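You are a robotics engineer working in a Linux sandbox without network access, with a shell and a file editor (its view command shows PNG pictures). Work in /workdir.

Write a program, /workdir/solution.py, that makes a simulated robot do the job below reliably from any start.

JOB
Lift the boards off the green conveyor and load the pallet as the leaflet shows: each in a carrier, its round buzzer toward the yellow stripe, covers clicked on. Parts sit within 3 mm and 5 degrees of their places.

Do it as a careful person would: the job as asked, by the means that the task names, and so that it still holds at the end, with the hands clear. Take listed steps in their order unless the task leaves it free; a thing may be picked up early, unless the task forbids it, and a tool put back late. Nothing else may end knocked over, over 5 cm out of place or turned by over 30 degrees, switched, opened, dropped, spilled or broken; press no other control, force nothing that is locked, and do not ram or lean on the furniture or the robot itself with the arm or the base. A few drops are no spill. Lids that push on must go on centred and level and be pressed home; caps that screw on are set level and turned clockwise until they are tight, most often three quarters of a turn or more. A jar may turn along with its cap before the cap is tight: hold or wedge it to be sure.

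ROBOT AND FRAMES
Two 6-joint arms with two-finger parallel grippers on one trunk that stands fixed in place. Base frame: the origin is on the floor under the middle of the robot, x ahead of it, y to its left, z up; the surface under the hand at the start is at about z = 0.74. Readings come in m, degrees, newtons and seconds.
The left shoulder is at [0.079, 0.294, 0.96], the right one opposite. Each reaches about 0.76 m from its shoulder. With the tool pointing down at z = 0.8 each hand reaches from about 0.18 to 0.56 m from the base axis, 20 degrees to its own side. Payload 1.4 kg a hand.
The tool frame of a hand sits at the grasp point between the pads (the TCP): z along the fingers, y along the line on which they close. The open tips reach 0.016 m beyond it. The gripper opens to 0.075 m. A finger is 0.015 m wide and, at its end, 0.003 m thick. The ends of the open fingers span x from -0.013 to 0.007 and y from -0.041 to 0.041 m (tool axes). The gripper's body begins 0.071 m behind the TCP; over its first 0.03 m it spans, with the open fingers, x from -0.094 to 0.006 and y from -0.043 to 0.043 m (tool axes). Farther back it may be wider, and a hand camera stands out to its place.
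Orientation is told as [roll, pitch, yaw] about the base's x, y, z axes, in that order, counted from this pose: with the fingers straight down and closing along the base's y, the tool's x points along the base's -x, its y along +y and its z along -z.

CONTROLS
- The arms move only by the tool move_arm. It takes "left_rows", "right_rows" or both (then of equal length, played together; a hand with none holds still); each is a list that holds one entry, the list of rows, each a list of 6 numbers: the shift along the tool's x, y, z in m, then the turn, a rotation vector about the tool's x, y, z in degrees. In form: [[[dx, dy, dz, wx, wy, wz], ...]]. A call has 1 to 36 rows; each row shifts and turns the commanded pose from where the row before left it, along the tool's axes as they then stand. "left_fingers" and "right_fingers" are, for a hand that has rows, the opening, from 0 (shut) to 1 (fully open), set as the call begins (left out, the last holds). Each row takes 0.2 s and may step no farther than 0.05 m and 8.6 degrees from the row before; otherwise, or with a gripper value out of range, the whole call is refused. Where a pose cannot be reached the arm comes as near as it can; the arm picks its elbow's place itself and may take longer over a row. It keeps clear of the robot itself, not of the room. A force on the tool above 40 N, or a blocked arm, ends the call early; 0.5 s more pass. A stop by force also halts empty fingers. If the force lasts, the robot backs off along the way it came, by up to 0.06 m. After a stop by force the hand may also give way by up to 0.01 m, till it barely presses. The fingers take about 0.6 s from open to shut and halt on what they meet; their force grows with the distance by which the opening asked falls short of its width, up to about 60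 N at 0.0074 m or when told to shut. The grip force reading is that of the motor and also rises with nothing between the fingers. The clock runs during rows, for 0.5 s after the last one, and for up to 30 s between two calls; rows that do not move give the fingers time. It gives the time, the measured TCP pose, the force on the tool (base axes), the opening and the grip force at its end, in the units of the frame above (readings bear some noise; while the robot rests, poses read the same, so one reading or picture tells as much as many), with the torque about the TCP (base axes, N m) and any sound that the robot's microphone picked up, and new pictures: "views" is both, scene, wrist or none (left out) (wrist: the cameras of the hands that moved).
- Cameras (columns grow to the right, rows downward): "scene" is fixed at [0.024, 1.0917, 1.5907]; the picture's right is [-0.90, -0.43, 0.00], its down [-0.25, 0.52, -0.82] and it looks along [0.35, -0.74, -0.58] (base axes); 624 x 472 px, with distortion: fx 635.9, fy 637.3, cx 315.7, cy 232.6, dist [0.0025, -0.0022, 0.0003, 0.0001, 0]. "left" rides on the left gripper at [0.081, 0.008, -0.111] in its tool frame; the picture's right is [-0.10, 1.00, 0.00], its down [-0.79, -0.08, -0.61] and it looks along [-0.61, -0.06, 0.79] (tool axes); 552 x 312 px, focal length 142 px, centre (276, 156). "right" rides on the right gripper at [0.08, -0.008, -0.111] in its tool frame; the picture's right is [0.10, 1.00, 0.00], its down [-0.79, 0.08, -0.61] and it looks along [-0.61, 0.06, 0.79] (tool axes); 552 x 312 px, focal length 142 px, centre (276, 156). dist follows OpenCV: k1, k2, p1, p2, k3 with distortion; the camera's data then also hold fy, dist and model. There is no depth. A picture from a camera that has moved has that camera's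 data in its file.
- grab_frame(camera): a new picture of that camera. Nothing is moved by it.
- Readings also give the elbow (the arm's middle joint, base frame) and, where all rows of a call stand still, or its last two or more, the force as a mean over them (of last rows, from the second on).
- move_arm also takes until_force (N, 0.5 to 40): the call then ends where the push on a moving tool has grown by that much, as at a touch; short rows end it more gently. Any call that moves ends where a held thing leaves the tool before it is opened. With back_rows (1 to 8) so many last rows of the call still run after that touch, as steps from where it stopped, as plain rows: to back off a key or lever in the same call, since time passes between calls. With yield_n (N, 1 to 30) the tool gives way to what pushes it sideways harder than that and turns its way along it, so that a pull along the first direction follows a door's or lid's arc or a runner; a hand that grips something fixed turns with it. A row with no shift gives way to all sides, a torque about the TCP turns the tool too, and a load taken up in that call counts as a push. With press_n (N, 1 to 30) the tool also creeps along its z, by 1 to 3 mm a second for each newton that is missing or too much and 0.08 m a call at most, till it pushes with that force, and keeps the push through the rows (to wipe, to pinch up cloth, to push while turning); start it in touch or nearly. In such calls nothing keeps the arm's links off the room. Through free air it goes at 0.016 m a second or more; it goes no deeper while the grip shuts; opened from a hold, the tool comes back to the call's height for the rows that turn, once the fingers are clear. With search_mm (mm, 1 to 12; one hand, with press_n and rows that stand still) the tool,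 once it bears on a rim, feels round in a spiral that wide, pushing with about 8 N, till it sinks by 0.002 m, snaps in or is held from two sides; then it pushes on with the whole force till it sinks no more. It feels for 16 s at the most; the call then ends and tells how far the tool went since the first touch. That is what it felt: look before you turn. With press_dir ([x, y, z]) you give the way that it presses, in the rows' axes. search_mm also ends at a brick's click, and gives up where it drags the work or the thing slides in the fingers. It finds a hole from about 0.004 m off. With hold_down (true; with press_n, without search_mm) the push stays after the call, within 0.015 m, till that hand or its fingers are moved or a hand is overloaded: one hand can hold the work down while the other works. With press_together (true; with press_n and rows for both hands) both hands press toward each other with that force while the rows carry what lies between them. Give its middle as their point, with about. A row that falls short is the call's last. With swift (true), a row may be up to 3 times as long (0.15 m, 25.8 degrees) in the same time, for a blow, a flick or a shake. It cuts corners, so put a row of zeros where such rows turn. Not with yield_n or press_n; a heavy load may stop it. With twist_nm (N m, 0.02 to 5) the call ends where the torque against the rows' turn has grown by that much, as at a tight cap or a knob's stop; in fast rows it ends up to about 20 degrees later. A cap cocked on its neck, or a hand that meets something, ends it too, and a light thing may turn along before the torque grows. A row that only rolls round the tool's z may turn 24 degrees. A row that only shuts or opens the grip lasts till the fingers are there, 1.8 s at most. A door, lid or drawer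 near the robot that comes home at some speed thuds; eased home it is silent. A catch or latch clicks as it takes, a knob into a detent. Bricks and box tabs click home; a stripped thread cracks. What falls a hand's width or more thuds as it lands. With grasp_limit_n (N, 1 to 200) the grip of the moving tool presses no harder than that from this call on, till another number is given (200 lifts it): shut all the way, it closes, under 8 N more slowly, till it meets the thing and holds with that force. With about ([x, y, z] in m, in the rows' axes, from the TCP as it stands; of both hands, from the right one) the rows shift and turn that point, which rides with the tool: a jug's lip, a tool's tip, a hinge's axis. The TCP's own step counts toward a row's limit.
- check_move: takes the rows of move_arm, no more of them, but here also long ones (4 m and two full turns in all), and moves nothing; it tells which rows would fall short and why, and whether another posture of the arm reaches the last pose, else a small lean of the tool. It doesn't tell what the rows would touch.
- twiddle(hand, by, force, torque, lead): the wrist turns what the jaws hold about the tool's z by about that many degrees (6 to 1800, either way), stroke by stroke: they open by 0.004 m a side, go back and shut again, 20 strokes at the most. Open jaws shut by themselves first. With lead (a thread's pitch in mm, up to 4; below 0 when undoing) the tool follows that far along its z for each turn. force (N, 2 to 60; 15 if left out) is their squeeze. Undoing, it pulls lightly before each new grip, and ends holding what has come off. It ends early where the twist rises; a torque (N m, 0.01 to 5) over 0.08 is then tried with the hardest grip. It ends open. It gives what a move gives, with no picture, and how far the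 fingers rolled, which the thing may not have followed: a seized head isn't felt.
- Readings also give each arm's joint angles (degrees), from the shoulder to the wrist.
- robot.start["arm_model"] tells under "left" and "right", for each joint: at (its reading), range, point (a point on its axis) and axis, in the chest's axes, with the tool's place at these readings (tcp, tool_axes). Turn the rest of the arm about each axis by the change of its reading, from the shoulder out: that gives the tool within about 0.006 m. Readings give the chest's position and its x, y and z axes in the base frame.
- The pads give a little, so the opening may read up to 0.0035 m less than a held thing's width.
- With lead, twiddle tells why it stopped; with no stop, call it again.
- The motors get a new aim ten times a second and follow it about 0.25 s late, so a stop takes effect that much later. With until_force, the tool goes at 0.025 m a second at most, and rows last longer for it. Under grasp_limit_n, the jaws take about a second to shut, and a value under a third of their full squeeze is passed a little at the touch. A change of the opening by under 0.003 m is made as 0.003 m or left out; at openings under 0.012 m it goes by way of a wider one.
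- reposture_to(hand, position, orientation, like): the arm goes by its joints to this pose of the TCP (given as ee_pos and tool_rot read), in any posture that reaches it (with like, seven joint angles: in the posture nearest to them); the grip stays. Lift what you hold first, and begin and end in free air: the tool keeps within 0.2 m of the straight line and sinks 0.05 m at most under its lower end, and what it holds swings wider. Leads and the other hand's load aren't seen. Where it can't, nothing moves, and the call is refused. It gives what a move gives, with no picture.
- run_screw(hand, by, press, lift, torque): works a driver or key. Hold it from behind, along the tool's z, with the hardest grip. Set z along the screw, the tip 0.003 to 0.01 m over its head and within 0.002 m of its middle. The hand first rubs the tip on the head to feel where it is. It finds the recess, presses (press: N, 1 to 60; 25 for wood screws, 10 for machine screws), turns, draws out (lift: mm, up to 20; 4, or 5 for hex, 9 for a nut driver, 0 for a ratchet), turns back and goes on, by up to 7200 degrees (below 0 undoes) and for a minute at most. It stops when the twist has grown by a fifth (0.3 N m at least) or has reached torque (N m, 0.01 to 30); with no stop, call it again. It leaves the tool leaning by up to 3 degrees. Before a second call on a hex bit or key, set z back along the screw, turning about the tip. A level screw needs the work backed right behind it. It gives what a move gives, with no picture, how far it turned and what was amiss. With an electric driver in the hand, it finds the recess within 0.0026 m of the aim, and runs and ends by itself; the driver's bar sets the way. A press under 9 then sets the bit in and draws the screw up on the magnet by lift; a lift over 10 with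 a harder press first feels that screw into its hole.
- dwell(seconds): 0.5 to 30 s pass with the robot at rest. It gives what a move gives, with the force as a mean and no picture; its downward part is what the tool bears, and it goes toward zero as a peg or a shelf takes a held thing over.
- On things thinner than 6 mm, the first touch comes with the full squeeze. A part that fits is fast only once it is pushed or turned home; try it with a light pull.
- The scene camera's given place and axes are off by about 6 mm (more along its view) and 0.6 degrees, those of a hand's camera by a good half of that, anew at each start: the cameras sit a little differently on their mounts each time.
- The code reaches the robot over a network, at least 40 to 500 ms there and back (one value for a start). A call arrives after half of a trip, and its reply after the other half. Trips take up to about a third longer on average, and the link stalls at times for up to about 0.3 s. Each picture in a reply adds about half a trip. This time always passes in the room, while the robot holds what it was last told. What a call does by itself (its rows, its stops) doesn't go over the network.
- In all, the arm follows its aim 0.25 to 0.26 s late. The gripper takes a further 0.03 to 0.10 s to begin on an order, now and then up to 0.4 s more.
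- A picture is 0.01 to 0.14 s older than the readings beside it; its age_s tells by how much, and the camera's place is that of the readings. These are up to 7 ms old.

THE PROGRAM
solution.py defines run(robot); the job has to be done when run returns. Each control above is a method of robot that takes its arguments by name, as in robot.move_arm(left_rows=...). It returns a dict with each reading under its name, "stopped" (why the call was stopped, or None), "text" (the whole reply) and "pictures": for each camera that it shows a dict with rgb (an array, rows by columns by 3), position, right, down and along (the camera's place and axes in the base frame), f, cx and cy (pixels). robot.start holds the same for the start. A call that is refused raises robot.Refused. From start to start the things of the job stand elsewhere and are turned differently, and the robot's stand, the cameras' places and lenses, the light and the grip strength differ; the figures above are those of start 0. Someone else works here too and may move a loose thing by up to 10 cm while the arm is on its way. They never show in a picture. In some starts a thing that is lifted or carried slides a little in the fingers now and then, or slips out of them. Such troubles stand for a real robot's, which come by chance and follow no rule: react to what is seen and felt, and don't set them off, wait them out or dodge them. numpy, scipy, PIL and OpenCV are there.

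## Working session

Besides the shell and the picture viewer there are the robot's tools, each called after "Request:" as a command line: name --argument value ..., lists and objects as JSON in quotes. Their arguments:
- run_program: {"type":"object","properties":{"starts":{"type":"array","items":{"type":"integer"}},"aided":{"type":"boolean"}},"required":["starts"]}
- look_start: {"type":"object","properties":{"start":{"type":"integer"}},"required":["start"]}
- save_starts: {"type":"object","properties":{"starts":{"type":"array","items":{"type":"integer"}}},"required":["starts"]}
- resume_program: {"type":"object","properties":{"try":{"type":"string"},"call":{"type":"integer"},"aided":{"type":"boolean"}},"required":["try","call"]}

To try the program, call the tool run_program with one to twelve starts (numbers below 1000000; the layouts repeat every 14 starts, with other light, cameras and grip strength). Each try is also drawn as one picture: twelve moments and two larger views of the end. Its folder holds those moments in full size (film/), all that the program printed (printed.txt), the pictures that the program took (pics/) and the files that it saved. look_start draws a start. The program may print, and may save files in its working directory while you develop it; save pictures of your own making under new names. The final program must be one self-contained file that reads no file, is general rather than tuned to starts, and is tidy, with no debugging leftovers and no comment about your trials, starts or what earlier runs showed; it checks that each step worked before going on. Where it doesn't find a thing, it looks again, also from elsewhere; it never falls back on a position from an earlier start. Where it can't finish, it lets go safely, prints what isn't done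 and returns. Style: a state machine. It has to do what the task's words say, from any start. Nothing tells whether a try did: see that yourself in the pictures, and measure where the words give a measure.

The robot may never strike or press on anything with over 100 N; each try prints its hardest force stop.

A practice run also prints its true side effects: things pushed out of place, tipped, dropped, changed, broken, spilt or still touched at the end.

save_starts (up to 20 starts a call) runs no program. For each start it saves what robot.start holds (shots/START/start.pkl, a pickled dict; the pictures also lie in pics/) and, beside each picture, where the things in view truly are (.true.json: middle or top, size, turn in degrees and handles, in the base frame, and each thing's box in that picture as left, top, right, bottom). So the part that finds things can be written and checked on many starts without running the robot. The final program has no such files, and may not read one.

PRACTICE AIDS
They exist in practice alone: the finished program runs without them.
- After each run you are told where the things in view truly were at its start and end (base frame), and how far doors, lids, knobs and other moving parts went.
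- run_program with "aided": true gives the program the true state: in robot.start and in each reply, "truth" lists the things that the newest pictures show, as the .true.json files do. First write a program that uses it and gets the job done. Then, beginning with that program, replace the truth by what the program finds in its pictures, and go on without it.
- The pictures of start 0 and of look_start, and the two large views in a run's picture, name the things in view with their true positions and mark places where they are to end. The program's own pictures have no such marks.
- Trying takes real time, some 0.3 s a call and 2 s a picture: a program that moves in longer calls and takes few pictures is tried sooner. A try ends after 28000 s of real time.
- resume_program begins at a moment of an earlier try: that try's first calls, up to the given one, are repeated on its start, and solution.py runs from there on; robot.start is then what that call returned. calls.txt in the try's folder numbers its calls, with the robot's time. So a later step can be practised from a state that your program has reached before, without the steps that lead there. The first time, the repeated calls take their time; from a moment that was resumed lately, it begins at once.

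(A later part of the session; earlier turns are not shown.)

```bash
cd /workdir; grep -nE " (miss|pressed|plan|reply|CHECKED|carrier|[A-Z_]+) " runs/030_start47/dev.txt | awk -F'[][]' '($2>=190 && $2<=300) || $2>=596' | cut -c1-190 | grep -v "carrier 0" | head -120; cat runs/030_start47/printed.txt | tail -30; ls runs/030_start47 runs/030_start47/film
```

```text
401:[191] APPROACH cover for the middle slot
402:[191]   plan left -36 86 [614.67  10.36 740.02   0.03  -0.04 -14.21] ([0.61, 0.012, 0.758], -15.0, 0, [0.74, 0.776])
410:[193] GRASP cover for the middle slot
418:[197] CARRY cover for the middle slot
422:[200]   miss [-2.71  4.63 46.28  1.09  0.73  0.07] [ 1.6 -1.3 -0.8] ([0.464, -0.014, 0.836], 1.0, 1, [0.816, 0.855])
423:[200] SEAT cover for the middle slot
428:[202]   miss [-0.55  1.91 19.68  0.13  0.13  0.3 ] [-0.2 -0.5  1.1] ([0.466, -0.016, 0.809], 1.0, 0, [0.791, 0.828])
434:[204]   miss [-1.99  1.14  8.86 -0.23 -0.73  0.03] [-0.4  0.3 -0.2] ([0.464, -0.017, 0.798], 1.0, 0, [0.78, 0.816])
439:[206]   miss [-1.76 -0.12  8.93 -0.2  -1.05 -0.13] [-2.   2.3  0.7] ([0.464, -0.018, 0.797], 1.0, 1, [0.779, 0.816])
444:[208]   miss [-1.84  0.54  3.95 -0.02  0.92  0.12] [-2.3  2.2  0.3] ([0.465, -0.017, 0.793], 1.0, 1, [0.774, 0.813])
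449:[210]   miss [ 0.53 -0.18  1.66  0.28 -0.1   0.04] [-2.4  0.4  5.2] ([0.467, -0.018, 0.791], 1.0, 0, [0.773, 0.809])
450:[210] CLICK cover for the middle slot
451:[211]    reply STOP heard: snap ; stopped in row 12 (left hand): the arm was blocked; the commanded pose is now the measured one
452:[211]   pressed 24 [-3.1  1.   5.7] ['snap'] [0. 0. 0. 0. 0. 0.]
453:[212] RELEASE cover for the middle slot
454:[214] CHECK cover for the middle slot
458:[215]   CHECKED cover for the middle slot [ 0.18  0.01  0.63 -0.68 -0.61 -0.26] 1.49 ['snap'] ([0.466, -0.018, 0.79], 1.0, 0, [0.772, 0.808])
459:[215] CHOOSE cover for the middle slot
460:[215] FIND cover for the left slot
467:[217] APPROACH cover for the left slot
468:[217]   plan left -28 101 [612.28 123.83 739.53  -0.    -0.03  -7.95] ([0.61, 0.121, 0.758], -8.0, 0, [0.74, 0.776])
474:[219] GRASP cover for the left slot
482:[223] CARRY cover for the left slot
486:[226]   miss [ 0.84  0.09 51.27  0.13  0.41 -0.12] [ 2.6 -1.3 -0.1] ([0.463, 0.086, 0.841], 1.0, 1, [0.822, 0.86])
487:[226] SEAT cover for the left slot
492:[228]   miss [-1.5   1.16 19.13 -0.03  0.28 -0.11] [-1.2  1.   1. ] ([0.461, 0.087, 0.809], 1.0, 1, [0.79, 0.827])
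497:[230]   miss [-1.44  1.15  9.31 -0.03  0.2   0.46] [0.5 0.7 0.3] ([0.461, 0.087, 0.799], 1.0, 0, [0.781, 0.818])
502:[232]   miss [-1.39  1.01  7.61  0.   -0.2   0.24] [-0.9  0.8  1.3] ([0.461, 0.087, 0.797], 1.0, 0, [0.779, 0.815])
507:[234]   miss [-2.54  1.62  7.89  0.33  0.27 -0.19] [-1.9  2.   0.6] ([0.46, 0.087, 0.798], 1.0, 1, [0.779, 0.816])
512:[236]   miss [ 0.45 -1.57  7.01 -0.34 -0.63 -0.22] [0.3 0.  3.4] ([0.462, 0.084, 0.797], 0.0, 0, [0.778, 0.815])
517:[238]   miss [ 0.59 -1.64  7.1  -0.21 -0.62 -0.19] [-2.1  2.5  1.7] ([0.463, 0.084, 0.797], 0.0, 0, [0.779, 0.815])
522:[240]   miss [-5.82  0.63 14.15  0.04  0.73 -0.11] [ 0.2 -0.5 -1.1] ([0.457, 0.086, 0.804], 1.0, 1, [0.785, 0.823])
527:[242]   miss [-0.34  0.07 14.55 -0.33 -0.6   0.15] [-1.9  0.7  0.6] ([0.462, 0.086, 0.804], 1.0, 0, [0.785, 0.822])
532:[244]   miss [-2.95  2.05  8.8   0.17  0.96 -0.1 ] [-2.   2.   0.2] ([0.46, 0.088, 0.799], 1.0, 1, [0.779, 0.818])
537:[246]   miss [ 0.32  2.03  7.63  0.18 -0.15  0.1 ] [ 1.6  0.3 -0.7] ([0.462, 0.088, 0.797], 1.0, 0, [0.779, 0.816])
542:[248]   miss [ 0.76  1.67  7.37  0.11 -0.4   0.1 ] [-0.7  1.4  4.8] ([0.463, 0.087, 0.797], 1.0, 0, [0.779, 0.815])
547:[250]   miss [-0.29  0.13  7.43  0.12 -0.24 -0.07] [-2.4  1.8  0.9] ([0.462, 0.086, 0.797], 1.0, 0, [0.779, 0.815])
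552:[252]   miss [ 1.38 -1.44  6.54 -0.2  -0.71 -0.11] [0.2 1.4 2.4] ([0.463, 0.084, 0.796], 1.0, 0, [0.778, 0.815])
557:[254]   miss [ 1.45 -1.27  6.33 -0.19 -0.63 -0.05] [-0.1  1.   1.5] ([0.463, 0.085, 0.796], 1.0, 0, [0.778, 0.815])
562:[256]   miss [ 1.53 -1.19  6.13 -0.18 -0.71 -0.06] [0.1 1.1 1.7] ([0.463, 0.085, 0.796], 1.0, 0, [0.778, 0.814])
567:[258]   miss [ 1.47 -0.98  5.98 -0.19 -0.59 -0.03] [-0.1  0.8  1.8] ([0.463, 0.085, 0.796], 1.0, 0, [0.777, 0.814])
572:[260]   miss [ 0.58 -0.43  1.72 -0.21 -0.89  0.07] [ 0.8 -0.4  4.8] ([0.464, 0.085, 0.791], 1.0, 0, [0.773, 0.81])
573:[260] CLICK cover for the left slot
574:[261]    reply  heard: snap
575:[261]   pressed 24 [ 0.4 -0.9 23.7] ['snap'] [ 0.05  6.76  4.79 10.1  -3.43  0.52]
576:[262] RELEASE cover for the left slot
577:[264] CHECK cover for the left slot
581:[265]   CHECKED cover for the left slot [ 1.88  1.02  0.15 -0.95 -0.65  0.04] 1.63 ['snap'] ([0.464, 0.087, 0.79], 1.0, 0, [0.772, 0.808])
582:[265] CHOOSE cover for the left slot
583:[265] FIND cover for the right slot
590:[267] APPROACH cover for the right slot
591:[268]   plan right -26 105 [ 612.13 -147.63  739.95   -0.04   -0.01   -4.88] ([0.609, -0.146, 0.758], -5.0, 0, [0.74, 0.776])
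596:[270] GRASP cover for the right slot
610:[277] CARRY cover for the right slot
614:[280]   miss [-2.46 -5.31 51.68 -0.52 -0.02  0.6 ] [ 2.3  0.4 -0.2] ([0.466, -0.126, 0.841], 2.0, 1, [0.822, 0.859])
615:[280] SEAT cover for the right slot
620:[282]   miss [-2.14 -1.36 18.37 -0.16  0.63 -0.26] [ 0.2 -0.2  1.5] ([0.467, -0.122, 0.807], 1.0, 1, [0.788, 0.826])
625:[284]   miss [-2.88 -0.24 10.32 -0.03 -0.13 -0.1 ] [-0.6  0.2  0.7] ([0.467, -0.121, 0.798], 1.0, 1, [0.78, 0.817])
630:[286]   miss [-0.54  0.82  8.91  0.15 -0.78  0.05] [-2.7 -1.5  0.7] ([0.469, -0.12, 0.797], 1.0, 1, [0.778, 0.815])
635:[288]   miss [ 0.7   0.71  8.9  -0.17 -1.01  0.07] [-3.2 -1.   0.6] ([0.47, -0.12, 0.796], 1.0, 1, [0.777, 0.815])
640:[290]   miss [ 0.29  0.42  8.57 -0.03 -0.16  0.12] [-3.  -1.1 -0.3] ([0.47, -0.12, 0.796], 1.0, 2, [0.777, 0.816])
645:[292]   miss [-2.47  0.25  6.86  0.23  0.53  0.25] [ 0.3  0.8 -0.9] ([0.468, -0.121, 0.795], 1.0, 2, [0.774, 0.815])
650:[294]   miss [-1.76  0.22  4.72  0.22 -0.13 -0.08] [-0.5  0.5  3.8] ([0.468, -0.121, 0.792], 1.0, 2, [0.772, 0.812])
655:[296]   miss [-1.92  0.27  4.59  0.15 -0.52 -0.24] [-3.3 -0.1  5.9] ([0.469, -0.121, 0.792], 1.0, 2, [0.772, 0.811])
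660:[298]   miss [ 0.71  0.23 14.14 -0.44 -0.67 -0.25] [-0.4 -0.2 -2.4] ([0.471, -0.12, 0.799], 1.0, 2, [0.78, 0.819])
665:[300]   miss [ 1.66  0.49 13.51  0.03 -0.14 -0.03] [-2.3 -1.   0.1] ([0.473, -0.12, 0.798], 1.0, 2, [0.778, 0.819])
1572:[596]   miss [-2.63  2.4  55.83  0.05 -3.45 -0.89] [-4.2 -2.5  0.2] ([0.469, -0.12, 0.842], 0.0, 1, [0.823, 0.862])
1573:[596] SEAT cover for the right slot
1578:[598]   miss [ 0.41  1.49 19.1   0.32  0.05 -0.03] [-4.1 -1.4 -0.4] ([0.473, -0.12, 0.805], 1.0, 4, [0.783, 0.828])
1583:[600]   miss [-0.18 -0.7   9.32  0.01  0.58 -0.03] [0.1 1.4 0. ] ([0.471, -0.122, 0.796], 1.0, 5, [0.773, 0.818])
1588:[602]   miss [-0.11 -0.94  7.2   0.22 -0.12 -0.04] [4.  1.1 0.9] ([0.47, -0.122, 0.794], 1.0, 4, [0.772, 0.816])
1593:[604]   miss [-0.18 -0.64  6.52  0.43 -0.   -0.07] [-0.6 -0.9  3.6] ([0.47, -0.122, 0.794], 1.0, 4, [0.772, 0.815])
1598:[606]   miss [-0.39 -0.68  6.47  0.38  0.3  -0.11] [-0.9 -1.2  4. ] ([0.47, -0.122, 0.794], 1.0, 4, [0.772, 0.815])
1603:[608]   miss [-0.46 -0.64  6.33  0.34  0.51 -0.08] [ 0.5 -0.8  5.8] ([0.469, -0.122, 0.794], 1.0, 4, [0.772, 0.815])
1608:[610]   miss [-0.92 -0.53  6.93  0.12  0.05 -0.06] [4.4 0.5 2. ] ([0.469, -0.122, 0.794], 1.0, 3, [0.772, 0.815])
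1613:[612]   miss [ 3.95  1.86 23.96  0.46 -0.4   0.04] [-0.2 -1.4  0.3] ([0.474, -0.119, 0.811], 1.0, 2, [0.79, 0.831])
1618:[614]   miss [-3.62 -1.66 19.77 -0.25  0.75 -0.08] [ 4.7  1.  -0.3] ([0.467, -0.123, 0.807], 1.0, 4, [0.785, 0.829])
1623:[616]   miss [ 1.11 -0.38  7.24 -0.16  0.14 -0.07] [-0.2  0.7  0.8] ([0.471, -0.121, 0.795], 1.0, 3, [0.774, 0.816])
1628:[618]   miss [ 1.55 -0.07  7.3   0.01 -0.32 -0.02] [3.  0.9 3.2] ([0.471, -0.121, 0.795], 1.0, 3, [0.774, 0.815])
1634:[620]   miss [-4.66 -1.14 12.24 -0.31  0.53  0.05] [3.1 1.3 0. ] ([0.466, -0.122, 0.8], 1.0, 4, [0.778, 0.821])
1639:[622]   miss [-5.73 -0.31 12.34 -0.04 -0.06  0.01] [ 0.4 -0.3 -1.1] ([0.466, -0.122, 0.8], 1.0, 4, [0.779, 0.822])
1644:[624]   miss [ 0.49  1.57 12.61  0.04  0.75 -0.03] [-3.3 -1.2 -0.5] ([0.471, -0.12, 0.801], 1.0, 3, [0.78, 0.822])
1649:[626]   miss [ 0.84  1.53 11.    0.45 -0.73  0.01] [ 3.5  2.3 -0.2] ([0.47, -0.12, 0.798], 1.0, 2, [0.779, 0.818])
1654:[628]   miss [-1.95 -1.03  9.59 -0.2   0.27  0.09] [-1.8 -0.2 -0.4] ([0.467, -0.122, 0.798], 1.0, 2, [0.777, 0.818])
1659:[630]   miss [-2.41 -0.8   7.96 -0.08 -0.06 -0.17] [ 2.7  1.3 -1.5] ([0.467, -0.122, 0.796], 1.0, 2, [0.776, 0.816])
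1664:[632]   miss [-3.52 -0.56  3.8  -0.08 -0.05 -0.16] [-0.2 -0.2  3.1] ([0.466, -0.122, 0.792], 1.0, 2, [0.772, 0.813])
1669:[634]   miss [-4.24 -0.35  4.01  0.02 -0.26  0.06] [-2.4 -1.3  2.4] ([0.467, -0.122, 0.792], 1.0, 2, [0.772, 0.813])
1670:[634] CLICK cover for the right slot
1671:[635]   pressed 24 [-0.2 -0.1 24.5] [] [ 0.12  7.93  3.78 -3.38  1.76 -0.03]
1672:[636]    reply STOP heard: snap ; stopped in row 12 (right hand): the arm was blocked; the commanded pose is now the measured one
1673:[636]   pressed 32 [-0.7 -0.1  6.2] ['snap'] [0. 0. 0. 0. 0. 0.]
1674:[637] RELEASE cover for the right slot
1675:[639] CHECK cover for the right slot
1679:[640]   CHECKED cover for the right slot [-2.02 -0.59  2.86 -1.73 -2.2   0.13] 1.6 ['snap'] ([0.467, -0.121, 0.79], 1.0, 0, [0.772, 0.808])
1680:[640] CHOOSE cover for the right slot
1681:[640] INSPECT cover for the right slot
1692:[644] FINISH cover for the right slot
The green board for the left slot doesn't sit right; taking it again.
Setting the cover for the right slot down, to take it anew.
Setting the cover for the right slot down, to take it anew.
Setting the cover for the right slot down, to take it anew.
The cover for the right slot has slipped.
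Looking for the cover for the right slot.
Setting the cover for the right slot down, to take it anew.
runs/030_start47:
calls.txt
dev.txt
film
film.png
log.pkl
main.py
pics
printed.txt
solution.py

runs/030_start47/film:
00_0s.png
01_40s.png
02_88s.png
03_128s.png
04_187s.png
05_302s.png
06_415s.png
07_636s.png
08_746s.png
09_873s.png
10_1076s.png
11_1237s.png
```

```bash
cd /workdir; cat dev/src/b_shapes.py dev/src/e_world.py
```

```text
# ---------------------------------------------------------------- models

# Colours of top faces, of flanks that face the part's middle, and of flanks that face outward.
PAINT = {
    "table": [(102, 116, 118)] * 3,
    "belt": [(41, 52, 38)] * 3,
    "finger": [(42, 40, 38)] * 3,
    "plate": [(62, 60, 57), (40, 40, 38), (40, 40, 38)],
    "yellow": [(200, 160, 40)] * 3,
    "guide": [(172, 161, 138), (105, 95, 78), (105, 95, 78)],
    "metal": [(144, 137, 121), (100, 95, 82), (83, 87, 82)],
    "orange": [(190, 100, 40), (125, 64, 26), (125, 64, 26)],
    "clear": [(72, 88, 106)] * 3,
    "green": [(56, 88, 56)] * 3,
    "blue": [(58, 84, 118)] * 3,
    "plug": [(120, 105, 85), (88, 78, 62), (88, 78, 62)],
    "black": [(40, 38, 34), (20, 20, 20), (20, 20, 20)],
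    "white": [(165, 160, 145)] * 3,
}


class Shape:
    """Convex solids, and those of their edges that a picture shows."""

    def __init__(self):
        self.solids = []
        self.edges = np.zeros((0, 2, 3))

    @property
    def corners(self):
        return np.concatenate([solid[1] for solid in self.solids])

    def line(self, points):
        points = np.array(points, float) * MM
        self.edges = np.r_[self.edges, np.stack([points[:-1], points[1:]], 1)]

    def solid(self, corners, paint):
        corners = np.array(corners, float) * MM
        planes = ConvexHull(corners).equations
        planes = planes[np.unique(planes.round(5), axis=0, return_index=True)[1]]
        outward = planes[:, :2] @ corners.mean(0)[:2] > 0.02
        kinds = np.where(np.abs(planes[:, 2]) > 0.5, 0, 1 + outward)
        self.solids.append((planes, corners, np.array(PAINT[paint], np.float32)[kinds], paint == "clear"))

    def prism(self, low, high, paint, edges="all"):
        self.solid(low + high, paint)
        if edges:
            self.line(high + high[:1])
        if edges == "all":
            self.line(low + low[:1])
            for pair in zip(low, high):
                self.line(pair)

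    def box(self, x, y, z, paint, edges="all"):
        corners = (x[0], y[0]), (x[1], y[0]), (x[1], y[1]), (x[0], y[1])
        self.prism(*[[(*c, h) for c in corners] for h in z], paint, edges)

    def rod(self, x, y, z, radius, paint, sides=10):
        angles = np.arange(sides) * 2 * np.pi / sides
        self.prism(*[[(x + radius * np.cos(a), y + radius * np.sin(a), h) for a in angles] for h in z], paint, "top")


def joined(items, traced):
    """One shape from several (shape, pose) items, with the edges of the `traced` shapes."""
    whole = Shape()
    for shape, T in items:
        whole.solids += [(planes @ inverse(T), apply(T, corners), *looks) for planes, corners, *looks in shape.solids]
        if shape in traced:
            whole.edges = np.r_[whole.edges, apply(T, shape.edges)]
    return whole


CORNERS = ((-1, -1), (-1, 1), (1, -1), (1, 1))
SLOT_X, SLOT_PITCH = 4.25, 104.55


def pallet_shape():
    shape = Shape()
    shape.box((-67.8, 67.5), (-160, 160), (3.6, 13), "plate")
    shape.box((-66.3, -56.8), (-156.2, 156.2), (12, 13.45), "yellow", "top")
    profile = [(0, 13), (0, 19), (1.95, 22.15), (5.25, 22.15), (5.25, 13)]
    for y0 in (-SLOT_PITCH, 0, SLOT_PITCH):
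        for a, b in CORNERS:
            shape.prism(*[[(SLOT_X + a * x, y0 + b * (34.95 + u), z) for u, z in profile] for x in (34, 56.35)], "guide")
            shape.prism(*[[(SLOT_X + a * (51.1 + u), y0 + b * y, z) for u, z in profile] for y in (17.9, 35.15)], "guide")
    return shape


def carrier_shape():
    shape = Shape()
    x, inner, outer, floor, top = 50, 32.55, 34.05, 2.25, 25.9
    shape.box((-x, x), (-inner, inner), (0, floor), "metal", None)
    for b in (-1, 1):
        shape.box((-x, x), (b * inner, b * outer), (0, top), "metal", "top")
        shape.box((b * 48.65, b * 50.35), (-6.55, 6.55), (floor, 24.8), "metal")
        shape.line([(-x, b * outer, top), (-x, b * outer, 0), (x, b * outer, 0), (x, b * outer, top)])
        shape.line([(b * x, -inner, top), (b * x, -inner, floor), (b * x, inner, floor), (b * x, inner, top)])
        shape.line([(b * x, -inner, 0), (b * x, inner, 0)])
    for a, b in CORNERS:
        shape.rod(a * 42.3, b * 27.45, (floor, 22.55), 4.35, "metal")
    return shape


def board_shape(colour):
    shape = Shape()
    face = 3.1
    shape.box((-47, 47), (-30.95, 30.95), (1.9, face), colour)
    for a, b in CORNERS:
        shape.rod(a * 43.9, b * 27.75, (2, 3.2), 2.95, "white", 8)
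        shape.rod(a * 43.9, b * 27.75, (2, 3.3), 1.6, "black", 5)
    shape.rod(-37.15, -12.2, (face, 12.9), 6.55, "black")
    for x, y, top in (((-33.3, 38.4), (-28.35, -21.65), 11.75), ((-36.1, 38), (20.2, 27.2), 12.4),
                      ((-43.1, -37.15), (-0.95, 6.85), 12.75), ((37.7, 44.05), (-5.7, 15), 12.1)):
        shape.box(x, y, (face, top), "plug")
    shape.box((-9, 3), (-6.9, 5.1), (face, 5), "black", None)
    shape.box((-8, 1.9), (-5.6, 4.05), (4, 5.05), "white", "top")
    for x, y, a, b in ((10.85, -8.95, 2.3, 2.3), (13.4, 5.05, 2.3, 2.3), (22.3, -5.5, 4.8, 2)):
        shape.box((x - a, x + a), (y - b, y + b), (face, 4.5), "black", "top")
    return shape


def cover_shape():
    shape = Shape()
    shape.box((-53, 53), (-36.8, 36.8), (0, 20.6), "clear")
    shape.box((-26.95, 26.95), (-6.65, 6.65), (21.7, 35.7), "orange")
    return shape


def hand_shape(opening):
    """The gripper in the tool's frame, with the outlines of its fingers as edges."""
    shape = Shape()
    shape.box((-94, 8), (-70, 70), (-125, -64), "finger", None)
    pad = [(-42, 0.4, -40), (-18.2, 0.4, 1.4), (-5.1, 0.4, 15.8), (6.1, 0.4, 15.8)]
    back = [(6.1, 2.85, 15.8), (6.65, 7.5, -12), (6.7, 23.2, -49.9)]
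    root = [(6.7, 0.4, -66), (6.7, 27, -66), (-57, 0.4, -66), (6.65, 0.4, -12)]
    for side in (-1, 1):
        def placed(points):
            return [(x, side * (opening / MM / 2 + y), z) for x, y, z in points]
        shape.line(placed(pad + back))
        shape.solid(placed(pad + back[:2] + root[3:]), "finger")
        shape.solid(placed(pad[:1] + back[1:] + root), "finger")
    return shape


# ---------------------------------------------------------------- the parts

@dataclass(frozen=True)
class Kind:
    """How a kind of part is handled. Lengths are in mm."""
    name: str
    top: float          # its height
    tips: tuple         # x and z of the fingertips on it
    width: float        # the fingers' opening when they hold it
    openings: tuple     # their opening to take it, and to let it go
    squeeze: float      # N
    carry: float        # the height of its foot over the table on its way
    seat: float         # the height of its foot in its slot
    rim: float          # how far over its seat it meets what it fits into
    entry: float        # the x at which it is seen when it goes in there most easily
    play: float         # how far off that it may be
    low: float          # how near over its seat it has to come before it is pressed or let go


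CARRIER = Kind("carrier", 26, (-15, 13), 67.6, (75, 75), 30, 55, 13, 9.2, 0.3, 1.8, 3.5)
BOARD = Kind("board", 12.9, (-5, 9), 52.8, (63, 59), 25, 105, 34.4, 3.2, -0.2, 1.8, 4.7)
COVER = Kind("cover", 35.7, (0, 25.5), 13, (36, 30), 200, 85, 31.85, 7.2, -1, 1.1, 4.4)
SHAPES = {"carrier": carrier_shape(), "cover": cover_shape(),
          "green board": board_shape("green"), "blue board": board_shape("blue")}
PALLET = pallet_shape()
TIP = np.array([0.5, 0, 15.8]) * MM
ASKEW = units(12, 12, 8, 6, 6, 8)
LEANS = [euler(roll, pitch, 0) for roll, pitch in [(0, 0), *18 * np.array(CORNERS)]] \
    + [euler(*angle * np.array(axis)) for angle in (-26, -12, 12, 26) for axis in ((1, 0, 0), (0, 1, 0))]
GOOD = 1.0


class Part:
    """One step of the leaflet: a part and the slot (1 left, 0 middle, -1 right) that it goes to."""

    def __init__(self, kind, slot, name=None):
        self.kind, self.slot, self.name = kind, slot, name or kind.name
        self.shape = SHAPES[self.name]
        self.turns = (0, 180) if kind is BOARD else (0,)    # the ways round that it can be told apart
        self.pose = None        # where it lies loose, in the base frame
        self.level = True       # whether it lies flat on the table or the belt
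        self.home = None        # where it last lay flat
        self.place = None       # where it is on the pallet, once it is loaded
        self.neighbours = []    # where others like it lay when it was found
        self.surveys = 0        # how often the table was searched for it
        self.hunts = 0          # how often it was sought near its last place
        self.tries = 0          # how often it was looked for or reached for
        self.misses = 0         # how often it failed to sit right
        self.clicked = False

    def __str__(self):
        return f"{self.name} for the {('middle', 'left', 'right')[self.slot]} slot"


def grip(x, z, tilt):
    """The tool's pose in a part's frame with the middle of the fingertips' ends at (x, 0, z) mm."""
    axes = euler(0, -tilt, 0) @ DOWN
    return pose(np.array([x, 0, z]) * MM - axes @ TIP, axes)


def ground_under(T):
    return "belt" if T[2, 3] > BELT_Z - 5 * MM else "table"


def aside(miss):
    """How far off sideways the corners of a part are, in mm, at this offset."""
    return max(abs(miss[0]) + 0.6 * abs(miss[5]), abs(miss[1]) + 0.85 * abs(miss[5]))


def perch(miss):
    """How much a board at this offset seems to lie on its carrier's far end tab, and on its left wall."""
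    return np.array([miss[0] - miss[4], miss[1] + miss[3] + 0.7])


def judge(view, shape, start, sigmas, others, ground, reaches=WIDE):
    """Fit a shape; gives its pose in the camera and a quality, which is over GOOD if the picture shows it there."""
    others, ground = [view.hand, *others], "belt" if ground == "belt" else "table"
    seen, share = fit(view, shape, start, sigmas, others, reaches, ground)
    like = likeness(view, (shape, seen), others, ground)
    P('      judge', round(share, 2), round(like, 2), offset(np.eye(4), view.camera @ seen)) #DBG
    return seen, share + like if share > 0.35 and like > 0.5 else min(share + like, GOOD)


def spot(view, shape, centre, span, yaws, sigmas, ground, others=(), most=3, turns=(0,)):
    """Poses in the camera, with their quality, at which the picture shows a shape near `centre`."""
    found = []
    for start, score in search(view, shape, centre, span, yaws, ground, most):
        if distance(start, centre) > 0.03:
            closer = search(view, shape, start, 0.025, yaw_of(start) + np.array([-8, -4, 0, 4, 8]), ground, 1)
            start, score = closer[0] if closer else (start, 0)
        if score > 0.3:
            start = inverse(view.camera) @ start
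            tried = [judge(view, shape, start @ shift(0, 0, 0, turn), sigmas(start), others, ground) for turn in turns]
            found.append(max(tried, key=lambda item: item[1]))
    return [item for item in found if item[1] > GOOD]


def apart(view, part, A, B):
    """How far apart the tops of two parts of a kind are, across the line of sight."""
    a, b = (apply(inverse(view.camera) @ T, [0, 0, 0.7 * part.kind.top * MM]) for T in (A, B))
    return np.linalg.norm(np.cross(a, b)) / np.linalg.norm(a)


def hunt(view, part, others, known):
    """Poses, with their quality, at which a part may have come to rest near its last place, at any height and lean.

    `known` are the poses of others like it.
    """
    shape, top = part.shape, shift(0, 0, 0.7 * part.kind.top)

    def plausible(T):
        alone = all(apart(view, part, T, other) > 0.02 for other in known)
        return alone and (part.kind is not COVER or shows_handle(view, T))

    def sunk(seen):
        return max(TABLE_Z - apply(view.camera @ seen, shape.corners)[:, 2].min(), 0)

    def rate(start, nearer=0):
        """Fit from a start that is drawn toward the camera by a share of the way, and more if it is in the table."""
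        ray = (start @ top)[:3, 3]
        start = pose(-ray * nearer) @ start
        start = pose(ray * sunk(start) / min(view.camera[2, :3] @ ray, -0.02)) @ start
        seen, quality = judge(view, shape, start, ASKEW, others, ground_under(view.camera @ start))
        return seen, (quality - 0.015 * max(sunk(seen) / MM - 5, 0)) * plausible(view.camera @ seen)

    starts, yaws = [], yaw_of(part.pose) + np.arange(-90, 90, 10)
    for height in (0, 20, 40, 60) if part.kind is BOARD else (0, 20, 40):
        ground = "belt" if height > 50 else "plate" if height and others else "table"
        for level, _ in search(view, shape, levelled(part.pose, TABLE_Z + height * MM), 0.12, yaws, ground, 4):
            if all(apart(view, part, level, T) > 0.025 for T in known):
                for lean in LEANS:
                    starts += search(view, shape, level, 0.025, yaw_of(level) + np.arange(-24, 25, 8), ground, 1, lean)
    starts = [T for T, _ in sorted(starts, key=lambda item: 2 * distance(item[0], part.pose) - item[1]) if plausible(T)]
    found, random = [], np.random.default_rng(0)
    while starts and len(found) < 2:
        tried = [rate(inverse(view.camera) @ T) for T in [T for T in starts if apart(view, part, T, starts[0]) < 0.03][:14]]
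        starts = [T for T in starts if apart(view, part, T, starts[0]) >= 0.03]
        for i in range(45):
            # Hop about the three best fits, to other leans and depths.
            tried.sort(key=lambda item: -item[1])
            T = moved(tried[i % 3][0] @ top, random.normal(0, units(0, 0, 0, 10, 10, 5))) @ inverse(top)
            tried.append(rate(T, random.normal(0, 0.05)))
        best = max(tried, key=lambda item: item[1])
        found.append(max([best, *(rate(best[0] @ shift(0, 0, 0, turn)) for turn in part.turns)], key=lambda item: item[1]))
    return [(view.camera @ seen, quality) for seen, quality in found if quality > GOOD and colour_fits(view, part, seen)]


def colour_fits(view, part, seen):
    """Whether a board that was seen is more like this part than like a board of the other colour."""
    likes = {name: likeness(view, (shape, seen), [view.hand], ground_under(view.camera @ seen))
             for name, shape in SHAPES.items() if name.endswith(part.kind.name)}
    P('      colour', likes) #DBG
    return max(likes, key=likes.get) == part.name


def tones_along(view, T, y, z, length):
    """The tones that the picture shows along a line in a part's frame (mm), where the hand doesn't hide it."""
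    line_points = np.array([[(x, y, z) for x in np.linspace(-length / 2, length / 2, 23)]]) * MM
    pixels = view.project(apply(inverse(view.camera) @ T, line_points))
    return tones(view.colours(pixels))[view.inside(pixels) & (cast(view, [view.hand], pixels)[1] == 0)]


def at_stop_bar(view, T):
    """Whether the belt's yellow stop bar leaves no room for a finger to the right of a board."""
    yellow = tones_along(view, T, -43, 0, 88)[:, 0] > 1.5
    P('      bar', len(yellow), yellow.sum()) #DBG
    return yellow.sum() > 0.4 * len(yellow)


def shows_handle(view, T):
    """Whether the picture is orange where a cover at this pose has its handle."""
    warmth, green, _ = tones_along(view, T, 0, 30, 44).T
    return ((warmth > 1.75) & (green < 0.36 * warmth)).sum() > 0.4 * len(warmth)
```

```bash
cd /workdir; cat dev/show.sh; cat dev/replay.py; cat dev/wrapper.py; cat dev/t61.py; ls runs/030_start47/pics | tail -5; sed -n 1025,1050p runs/030_start47/dev.txt
```

```text
#!/bin/bash
# show.sh run from to [pattern]
sed 's/  */ /g; s/ in the//; s/ slot//; s/\[ /[/g' /workdir/runs/$1/dev.txt | awk -F'[][]' "\$2>=$2 && \$2<=$3" | grep -E "${4:-.}" | cut -c1-${5:-170}
from rec import *
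import types,sys,os
class End(BaseException): pass
class Dummy:
    Refused=Exception; start=None
    def __getattr__(s,n): raise End()
def replay(run,upto=None,current=False,quiet=True):
    "re-run a logged try offline; gives the module, the job, and all fits"
    if current: m=build()
    else:
        m=types.ModuleType('main'); sys.modules['main']=m; exec(compile(open(f'/workdir/runs/{run}/main.py').read(),'main','exec'),m.__dict__)
    cwd=os.getcwd(); os.chdir('/tmp'); rec=Rec(Dummy(),(run,upto or 99999)); os.chdir(cwd)
    m.P=(lambda *a:None) if quiet else (lambda *a:print(f'[{len(rec.log)-1}]',*a)); m.TRUTH=rec.truth; fits=[]; fit=m.fit
    def f(view,shape,T,sig,others=(),reaches=m.WIDE,ground='table'):
        T2,q=fit(view,shape,T,sig,others,reaches,ground)
        name=next((k for k,v in m.SHAPES.items() if v is shape),'hand' if shape is view.hand[0] else 'pallet')
        fits.append(dict(call=len(rec.log)-1,view=view,camera=view.camera,shape=shape,name=name,T0=T,T=T2,q=q,others=list(others),ground=ground,by=sys._getframe(1).f_code.co_name,side=job.arm.side,mount=job.arm.mount,truth=things(rec.log[-1][2])))
        return T2,q
    m.fit=f; job=m.Job(rec)
    try: job.run()
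    except End: pass
    m.fit=fit
    return m,job,fits
import sys; sys.path.insert(0,'/workdir/dev')
from rec import *
def run(robot):
    m=build(); robot=Rec(robot); m.P=robot.p; m.TRUTH=robot.truth
    open('main.py','w').write(open('/tmp/main_built.py').read())
    try: m.run(robot)
    finally: robot.save()
import glob,re,sys,numpy as np
np.set_printoptions(precision=1,suppress=True,linewidth=200)
def arrs(l): return [np.array(x.replace(',',' ').split(),float) for x in re.findall(r'\[([-\d., e+]+)\]',l.split(' ',1)[1])]
out={}
for f in sorted(sum([glob.glob(f'/workdir/runs/{p}*/dev.txt') for p in sys.argv[1:]],[])):
    cur=[];state=None
    for l in open(f):
        w=l.split()
        if w[1].isupper() and w[1]!='CHECKED':
            state=w[1]; who=' '.join(w[2:]); kind='board' if 'board' in l else w[2] if len(w)>2 else ''
            if state=='CARRY': cur.append([])
        elif w[1]=='plan': side,tilt=w[2],w[3]
        elif w[1]=='held': held=arrs(l)[0]; q=float(w[2])
        elif w[1]=='miss' and state=='SEAT':
            a=arrs(l)
            if len(a)>2 and a[0][2]<22: cur[-1].append((a[0],a[2],held,q,w[0],side,tilt))
        elif w[1]=='CHECKED':
            a=arrs(l); t=[x for x in a if len(x)==3]
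            if t and abs(a[0][:3]).max()<2.5:
                yaw=np.radians(float(re.findall(r'\], (-?[\d.]+),',l)[0])); c,s=np.cos(yaw),np.sin(yaw); 
                if c<0: c,s=-c,-s
                for g in cur:
                    if g:
                        e=np.array([r[0][:3]-np.array([[c,s,0],[-s,c,0],[0,0,1]])@(r[1]-t[0])*1e3 for r in g]).mean(0)
                        out.setdefault(kind,[]).append((e,f.split('/')[-2],g[0][4],g[0][5],g[0][6],len(g),g[-1][2],g[-1][3]))
            cur=[]
for k,v in out.items():
    E=np.array([r[0] for r in v]); print(k,len(v),E.mean(0),E.std(0))
    for r in sorted(v,key=lambda r:-abs(r[0][0]-E[:,0].mean()))[:8]: print('   ',*r)
700_right.png
702_right.json
702_right.png
704_right.json
704_right.png
[439]     carrier 0.56 [-0.35 -0.21  0.03]
[439]     held 0.63 [ 4.16 -0.18  0.77 -0.17 -3.13 -0.27]
[439]   miss [ 2.21  4.64 20.04  0.95  0.37  0.37] [-2.5 -0.9  0.2] ([0.473, -0.117, 0.806], 1.0, 3, [0.785, 0.827])
[440]   to 11.2 [-0.92  0.39 -2.1   0.24  0.17  0.23] [ 0.29  1.02  0.49 -0.38  0.85 -0.05]
[441]     pallet 0.68 [-1.02  0.42 -0.55 -0.05  0.09  0.1 ]
[441]     carrier 0.71 [-0.33 -0.   -0.02]
[441]     held 0.68 [ 4.3  -0.22  0.71 -0.33 -2.95 -0.26]
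[441]   miss [-1.07 -0.07  9.22  0.13  0.18  0.2 ] [-0.2 -0.1  1.5] ([0.469, -0.121, 0.795], 1.0, 3, [0.774, 0.816])
[442]   to 5.2 [-1.13  1.15  2.8   0.15  0.15  0.31] [ 0.39  1.57  0.8  -1.13  0.95  0.64]
[443]     pallet 0.68 [-1.02  1.56 -0.31 -0.    0.05  0.09]
[443]     carrier 0.73 [-0.3   0.02 -0.04]
[443]     held 0.67 [ 4.24 -0.26  0.75 -0.28 -3.04 -0.3 ]
[443]   miss [-1.35 -0.32  8.05  0.21  0.01  0.17] [-0.8 -0.7  5.4] ([0.469, -0.121, 0.794], 1.0, 3, [0.773, 0.815])
[444]   to 4.0 [-0.38  0.1   4.02  0.29  0.02  0.24] [ 0.59  1.8   0.67 -1.04  1.07  0.73]
[445]     pallet 0.7 [-0.22  0.27 -0.15  0.    0.02  0.02]
[445]     carrier 0.73 [-0.27  0.04 -0.08]
[445]     held 0.69 [ 4.17 -0.19  0.72 -0.33 -2.85 -0.17]
[445]   miss [-1.2  -0.04  7.89  0.2   0.11  0.33] [-1.1 -0.6  5.3] ([0.469, -0.121, 0.794], 1.0, 3, [0.773, 0.815])
[446]   to 3.9 [0.15 0.17 4.22 0.25 0.07 0.38] [ 0.62  1.68  0.94 -1.23  1.12  0.9 ]
[447]     pallet 0.68 [ 0.03 -0.06 -0.01 -0.03  0.05 -0.02]
[447]     carrier 0.67 [-0.24 -0.1  -0.04]
[447]     held 0.72 [ 4.08 -0.15  0.73 -0.36 -2.63 -0.12]
[447]   miss [-1.15  0.31  7.87  0.2   0.24  0.37] [-0.3 -0.7  7.4] ([0.469, -0.121, 0.794], 1.0, 3, [0.773, 0.815])
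[448]   to 3.9 [0.11 0.49 4.32 0.24 0.25 0.42] [ 0.61  1.55  1.24 -1.56  1.2   0.9 ]
[449]     pallet 0.67 [ 0.   -0.06  0.05  0.03  0.08  0.03]
[449]     carrier 0.69 [-0.11 -0.21  0.02]
```

```bash
cd /workdir; cat dev/src/a_geo.py dev/src/c_vision.py
```

```text
"""Load the board pallet: three carriers, then green, blue and green boards, then three covers.

Every part is found in the hand cameras' pictures by fitting a small solid model to it. A held
part and its place are measured in the same picture, so the arms' own errors drop out.

A part's frame has its origin under its middle, z up, and x along its length, pointing away from
the pallet's yellow stripe. Models are written in mm, all else in m.
"""
import re
from dataclasses import dataclass
from enum import Enum, auto

import cv2
import numpy as np
from scipy import sparse
from scipy.sparse.linalg import splu
from scipy.spatial import ConvexHull
from scipy.spatial.transform import Rotation

MM = 0.001
DEG = np.pi / 180
TABLE_Z = 0.74
BELT_Z = 0.798


# ---------------------------------------------------------------- poses

DOWN = np.diag([-1.0, 1.0, -1.0])


def pose(position=(0, 0, 0), axes=np.eye(3)):
    T = np.eye(4)
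    T[:3, :3], T[:3, 3] = axes, position
    return T


def euler(roll, pitch, yaw):
    return Rotation.from_euler("xyz", [roll, pitch, yaw], degrees=True).as_matrix()


def shift(x, y, z, yaw=0):
    """A pose from mm and degrees."""
    return pose(np.array([x, y, z]) * MM, euler(0, 0, yaw))


def inverse(T):
    return pose(-T[:3, :3].T @ T[:3, 3], T[:3, :3].T)


def apply(T, points):
    return np.asarray(points) @ T[:3, :3].T + T[:3, 3]


def moved(T, step):
    """T after a shift and a rotation vector in its own axes."""
    return T @ pose(step[:3], Rotation.from_rotvec(step[3:]).as_matrix())


def step_to(A, B):
    """The step that `moved` needs to get from A to B."""
    D = inverse(A) @ B
    return np.r_[D[:3, 3], Rotation.from_matrix(D[:3, :3]).as_rotvec()]


def offset(A, B):
    """Where B lies as seen from A, in mm and degrees."""
    return step_to(A, B) / units(1, 1, 1, 1, 1, 1)


def units(*mm_and_degrees):
    return np.array(mm_and_degrees) * [MM, MM, MM, DEG, DEG, DEG]


def yaw_of(T):
    return np.arctan2(T[1, 0], T[0, 0]) / DEG


def levelled(T, z):
    return pose((T[0, 3], T[1, 3], z), euler(0, 0, yaw_of(T)))


def distance(A, B):
    return np.linalg.norm(A[:2, 3] - B[:2, 3])


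def tool_at(x, y, z, tilt, yaw=0):
    """A tool pose whose fingers point down and, by `tilt` degrees, away from the robot."""
    return pose((x, y, z), euler(0, -tilt, yaw) @ DOWN)


# ---------------------------------------------------------------- pictures

LUMA_CHROMA = np.array([[0.508, 0.998, 0.194], [-0.169, -0.331, 0.5], [0.5, -0.419, -0.081]], np.float32)
BLUR = 0.75
VEILED = 10000
WIDE, NARROW = (8, 6, 4, 3, 2, 2, 1.5, 1.5), (3, 2, 1.5, 1.5)


class View:
    """A picture, the camera's pose, and the gripper as it stands in that picture."""

    def __init__(self, picture, gains, camera, hand):
        self.rgb = (np.asarray(picture["rgb"])[..., :3] * gains).astype(np.float32)
        self.focal = picture["f"]
        self.centre = np.array([picture["cx"], picture["cy"]]) - 0.5
        self.size = np.array(self.rgb.shape[1::-1])
        self.camera = camera
        self.hand = hand

    def project(self, points):
        return points[..., :2] / np.maximum(points[..., 2:], MM) * self.focal + self.centre

    def inside(self, pixels):
        return ((pixels > 4) & (pixels < self.size - 5)).all(-1)

    def colours(self, pixels, blur=0):
        image = cv2.GaussianBlur(self.rgb, (0, 0), blur) if blur > 0.3 else self.rgb
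        return cv2.remap(image, pixels.astype(np.float32), None, cv2.INTER_CUBIC, borderMode=cv2.BORDER_REPLICATE)


def cast(view, items, pixels, ground="table"):
    """Render (shape, pose in the camera) items at the pixels.

    Gives 1 / depth, a number for the faces that each ray meets (0: none, from VEILED on: through
    clear plastic), and the colour.
    """
    rays = ((pixels.reshape(-1, 2) - view.centre) / view.focal).T.astype(np.float32)
    count = rays.shape[1]
    near, face = np.zeros(count, np.float32), np.zeros(count, np.int64)
    palette, veils, first = [np.array(PAINT[ground][:1], np.float32)], [], 1
    for shape, T in items:
        for planes, corners, colours, clear in shape.solids:
            corners = apply(T, corners)
            if corners[:, 2].min() > 2 * MM:
                flat = corners[:, :2] / corners[:, 2:]
                low, high = flat.min(0), flat.max(0)
                k = np.flatnonzero((rays[0] >= low[0]) & (rays[0] <= high[0]) & (rays[1] >= low[1]) & (rays[1] <= high[1]))
            else:
                k = np.arange(count)
            normals = planes[:, :3] @ T[:3, :3].T
            gaps = planes[:, 3] - normals @ T[:3, 3]
            front = np.flatnonzero(gaps > 0)
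            if not len(k) or not len(front):
                continue
            slopes = (-normals / gaps[:, None]).astype(np.float32)
            nearness = slopes[:, :2] @ rays[:, k] + slopes[:, 2:]
            entry = nearness[front].min(0)
            hit = entry > np.maximum(nearness[gaps <= 0].max(0), near[k])
            met = first + front[nearness[front][:, hit].argmin(0)]
            if clear:
                veils.append((k[hit], entry[hit], met))
            else:
                near[k[hit]], face[k[hit]] = entry[hit], met
            palette.append(colours)
            first += len(colours)
    colour = np.concatenate(palette)[face]
    for k, entry, met in veils:
        before = entry > near[k]
        face[k[before]] += met[before] * VEILED
        colour[k[before]] += 0.5 * (np.array(PAINT["clear"][0]) - colour[k[before]])
    grid = pixels.shape[:-1]
    return near.reshape(grid), face.reshape(grid), colour.reshape(*grid, 3)


def edge_points(view, items, target, most):
    """Visible points on the edges of the target item, their normals in the picture, and their stretch of edge."""
    shape, T = target
    ends = apply(T, shape.edges)
    spans = view.project(ends[:, 1]) - view.project(ends[:, 0])
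    lengths = np.linalg.norm(spans, axis=1)
    counts = np.where((ends[..., 2] > 0.01).all(1), np.minimum(lengths / 1.5 + 0.3, 300), 0).astype(int)
    edge = np.repeat(np.arange(len(counts)), counts)
    index = np.arange(len(edge)) - np.repeat(np.cumsum(counts) - counts, counts)
    points = shape.edges[edge, 0] + (shape.edges[edge, 1] - shape.edges[edge, 0]) * ((index + 0.5) / counts[edge])[:, None]
    seen = apply(T, points)
    k = np.flatnonzero(view.inside(view.project(seen)))
    if len(k):
        near, face, _ = cast(view, items, view.project(seen[k]))
        k = k[(near * (seen[k, 2] - 0.4 * MM) < 1) & ((face < VEILED) | shape.solids[0][3])]
    if len(k) > most:
        k = k[np.linspace(0, len(k) - 1, most).astype(int)]
    along = spans[edge[k]] / lengths[edge[k], None]
    return points[k], np.c_[-along[:, 1], along[:, 0]], edge[k] * 40 + index[k] // 10


def learn_colours(face, stretch, nominal, kernel, observed, trust):
    """The colours of the faces that best explain the observed profiles; the ground may vary along an edge."""
    keys = np.where(face > 0, face, -1 - stretch[:, None])
    _, first, label = np.unique(keys, return_index=True, return_inverse=True)
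    label = label.ravel()
    mixing = sparse.kron(sparse.identity(len(face)), kernel * (kernel > 0.004), format="csr") \
        @ sparse.csr_matrix((np.ones(len(label)), (np.arange(len(label)), label)))
    observed = observed.reshape(-1, 3)
    prior = nominal.reshape(-1, 3)[first]
    prior = prior * observed.mean(0) / (mixing @ prior).mean(0)
    system = splu((mixing.T @ mixing + trust * sparse.identity(len(first))).tocsc())
    return system.solve(mixing.T @ observed + trust * prior)[label].reshape(nominal.shape)


def edge_offsets(view, items, pixels, normals, stretch, reach, ground):
    """Slide the rendered colour profile across each edge point by up to `reach` pixels.

    Gives the best offset, its weight, and the weight that a perfect match would have.
    """
    pitch = 0.25 if reach <= 2 else 0.5
    soften = max(0, reach / 5 - 0.3)
    sigma = np.hypot(BLUR, soften)
    half, pad, slide = (int(round(x / pitch)) for x in (2 * sigma + 0.5, 2 * sigma, reach))

    def across(n):
        return pixels[:, None] + ((np.arange(-n, n) + 0.5) * pitch)[:, None] * normals[:, None]

    _, face, colour = cast(view, items, across(half + pad), ground)
    seen = view.colours(across(half + slide), soften)
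    kernel = np.exp(-0.5 * ((np.arange(2 * half)[:, None] + pad - np.arange(2 * (half + pad))) * pitch / sigma) ** 2)
    kernel /= kernel.sum(1, keepdims=True)
    if reach <= 3:
        every = int(0.5 / pitch)
        colour = learn_colours(face, stretch, colour, kernel[::every], seen[:, slide:slide + 2 * half:every],
                               0.3 if reach <= 2 else 3)
    space = LUMA_CHROMA * np.array([[1], [1], [1]] if reach <= 2 else [[1], [2], [2]], np.float32)
    colour, seen = colour @ space.T, seen @ space.T
    window = np.sqrt(np.hanning(2 * half + 2)[1:-1]).astype(np.float32)
    window /= window.sum()
    profile = kernel @ colour
    profile -= (window @ profile)[:, None]
    windows = np.lib.stride_tricks.sliding_window_view(seen, 2 * half, axis=1)
    cross = np.einsum("nsci,nic->ns", windows, (profile * window[:, None]).astype(np.float32))
    spread = np.maximum((windows ** 2 @ window - (windows @ window) ** 2).sum(2), 0)
    energy = (profile ** 2).sum(2) @ window + 1e-6
    gain = np.clip(cross / energy[:, None], *((0.75, 1.3) if reach <= 3 else (0.5, 1.6)))
    match = 2 * gain * cross / (spread + gain ** 2 * energy[:, None] + 12)
    offsets = np.arange(1 - slide, slide) * pitch
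    before, peak, after = match[:, :-2], match[:, 1:-1], match[:, 2:]
    score = np.where((peak >= before) & (peak > after), peak - 0.25 * (offsets / reach) ** 2, -1)
    best = np.arange(len(pixels)), score.argmax(1)
    before, peak, after = before[best], peak[best], after[best]
    found = offsets[best[1]] + 0.5 * pitch * (before - after) / np.minimum(before - 2 * peak + after, -1e-6)
    jump = ((colour[:, half + pad] - colour[:, half + pad - 1]) ** 2).sum(1)
    possible = jump / (jump + 625) * energy / (energy + 40)
    weight = possible * np.where(score[best] > 0, np.clip((peak - 0.4) / 0.5, 0, 1) ** 2, 0)
    return np.where(weight > 0, found, 0), weight, possible


def fit(view, shape, T, sigmas, others=(), reaches=WIDE, ground="table"):
    """Refine a shape's pose in the camera.

    Gives the pose, and the share of the expected edges that the picture shows there.
    """
    prior, stiffness = T, 1 / np.square(sigmas)
    for reach in reaches:
        items = [(shape, T), *others]
        points, normals, stretch = edge_points(view, items, items[0], 1000 if reach <= 2 else 500)
        if len(points) < 20:
            return T, 0.0
        pixels = view.project(apply(T, points))
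        offsets, weight, possible = edge_offsets(view, items, pixels, normals, stretch, reach, ground)
        aim = (pixels * normals).sum(1) + offsets
        for scale in (0.7, 0.5, 0.3, 0.3):
            seen = apply(T, points)
            miss = aim - (view.project(seen) * normals).sum(1)
            slope = normals * view.focal / seen[:, 2:]
            slope = np.c_[slope, -(slope * seen[:, :2]).sum(1) / seen[:, 2]] @ T[:3, :3]
            J = np.c_[slope, np.cross(points, slope)]
            w = weight / (1 + (miss / (scale * reach)) ** 2) ** 2
            T = moved(T, np.linalg.solve(J.T @ (J * w[:, None]) + np.diag(stiffness),
                                         J.T @ (w * miss) + step_to(T, prior) * stiffness))
    return T, float((weight * (np.abs(miss) < 0.5)).sum() / (possible.sum() + 5))


def tones(rgb):
    """Colour features that shade and glare change little."""
    r, g, b = np.moveaxis(np.log(np.maximum(rgb, 0) + 8), -1, 0)
    warmth, green = np.arcsinh(4 * (r - b + 0.14)), np.arcsinh(4 * (2 * g - r - b)) * 0.7
    return np.stack([warmth, green, 0.33 * (r + g + b)], -1).astype(np.float32)


def search(view, shape, centre, span, yaws, ground, most, lean=np.eye(3)):
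    """Likely poses of a shape within `span` of the pose `centre`, with their scores, best first.

    The picture is turned into a map and compared with the shape as rendered at each yaw.
    """
    cell, eye = 2.5 * MM, inverse(view.camera)
    size = np.abs(shape.corners).max(0)
    half = int(np.hypot(size[0], size[1]) / cell) + 5

    def grid(n):
        x, y = np.mgrid[-n:n + 1, -n:n + 1] * cell
        return np.stack([x, y, np.full_like(x, 0.6 * size[2])], -1)

    def slide(image, template):
        return cv2.matchTemplate(image, template, cv2.TM_CCORR)

    pixels = view.project(apply(eye, grid(half + int(span / cell)) + centre[:3, 3]))
    valid = (view.inside(pixels) & (cast(view, [view.hand], pixels)[1] == 0)).astype(np.float32)
    chart = tones(view.colours(pixels)) * valid[..., None]
    patch = view.project(apply(eye, grid(half) + centre[:3, 3]))
    scores = []
    for yaw in yaws:
        turn = euler(0, 0, yaw) @ lean
        mask = (np.abs(grid(half) @ turn)[..., :2] < size[:2] + 9 * MM).all(-1).astype(np.float32)
        model = cv2.GaussianBlur(cast(view, [(shape, eye @ pose(centre[:3, 3], turn))], patch, ground)[2], (0, 0), 1)
        model = tones(model) * mask[..., None]
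        count = slide(valid, mask) + 1e-3
        chart_sum = np.stack([slide(chart[..., i], mask) for i in range(3)])
        model_sum = np.stack([slide(valid, model[..., i]) for i in range(3)])
        shared = (chart_sum * model_sum).sum(0) / count
        total = slide((chart ** 2).sum(2), mask) + slide(valid, (model ** 2).sum(2)) - 2 * shared
        missing = (1.05 - count / mask.sum()) * model[mask > 0].var(0).sum() * mask.sum()
        scores.append(2 * (slide(chart, model) - shared) / (total + missing))
    scores = np.array(scores)
    found = []
    while len(found) < most and scores.max() > 0.2:
        k, i, j = np.unravel_index(scores.argmax(), scores.shape)
        place = centre[:3, 3] + np.array([i - scores.shape[1] // 2, j - scores.shape[2] // 2, 0]) * cell
        found.append((pose(place, euler(0, 0, yaws[k]) @ lean), float(scores.max())))
        scores[:, max(i - 22, 0):i + 23, max(j - 22, 0):j + 23] = 0
    return found


def likeness(view, target, others=(), ground="table"):
    """How well the colours on and closely around a fitted item agree with its model.

    1 is fully; 0 if it is hidden, or if the others alone explain the picture as well.
    """
    outline = view.project(apply(target[1], target[0].corners))
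    low, high = np.maximum(outline.min(0) - 6, 0), np.minimum(outline.max(0) + 6, view.size - 1)
    if (high - low < 12).any():
        return 0.0
    pixels = np.stack(np.meshgrid(np.arange(low[0], high[0]), np.arange(low[1], high[1])), -1)
    free = cast(view, [view.hand], pixels)[1] == 0
    own, whole, bare = (cast(view, items, pixels, ground) for items in ([target], [target, *others], others))
    shown = (own[1] > 0) & (own[1] == whole[1]) | (own[1] >= VEILED) & (whole[1] >= VEILED)
    if (shown & free).sum() < max(50, 0.55 * (own[1] > 0).sum()):
        return 0.0
    mask = (cv2.dilate(shown.astype(np.uint8), np.ones((7, 7))) > 0) & free
    seen = tones(view.colours(pixels, 1.2))[mask]

    def agreement(colours):
        model = tones(cv2.GaussianBlur(colours, (0, 0), 1.4))[mask]
        bias = ((seen - model).mean(0) ** 2) @ [1, 1, 0.3]
        shared = ((model - model.mean(0)) * (seen - seen.mean(0))).sum(1).mean()
        return float(2 * shared / (model.var(0).sum() + seen.var(0).sum() + bias))

    like = agreement(whole[2])
    return like if like > agreement(bare[2]) + 0.08 else 0.0
```

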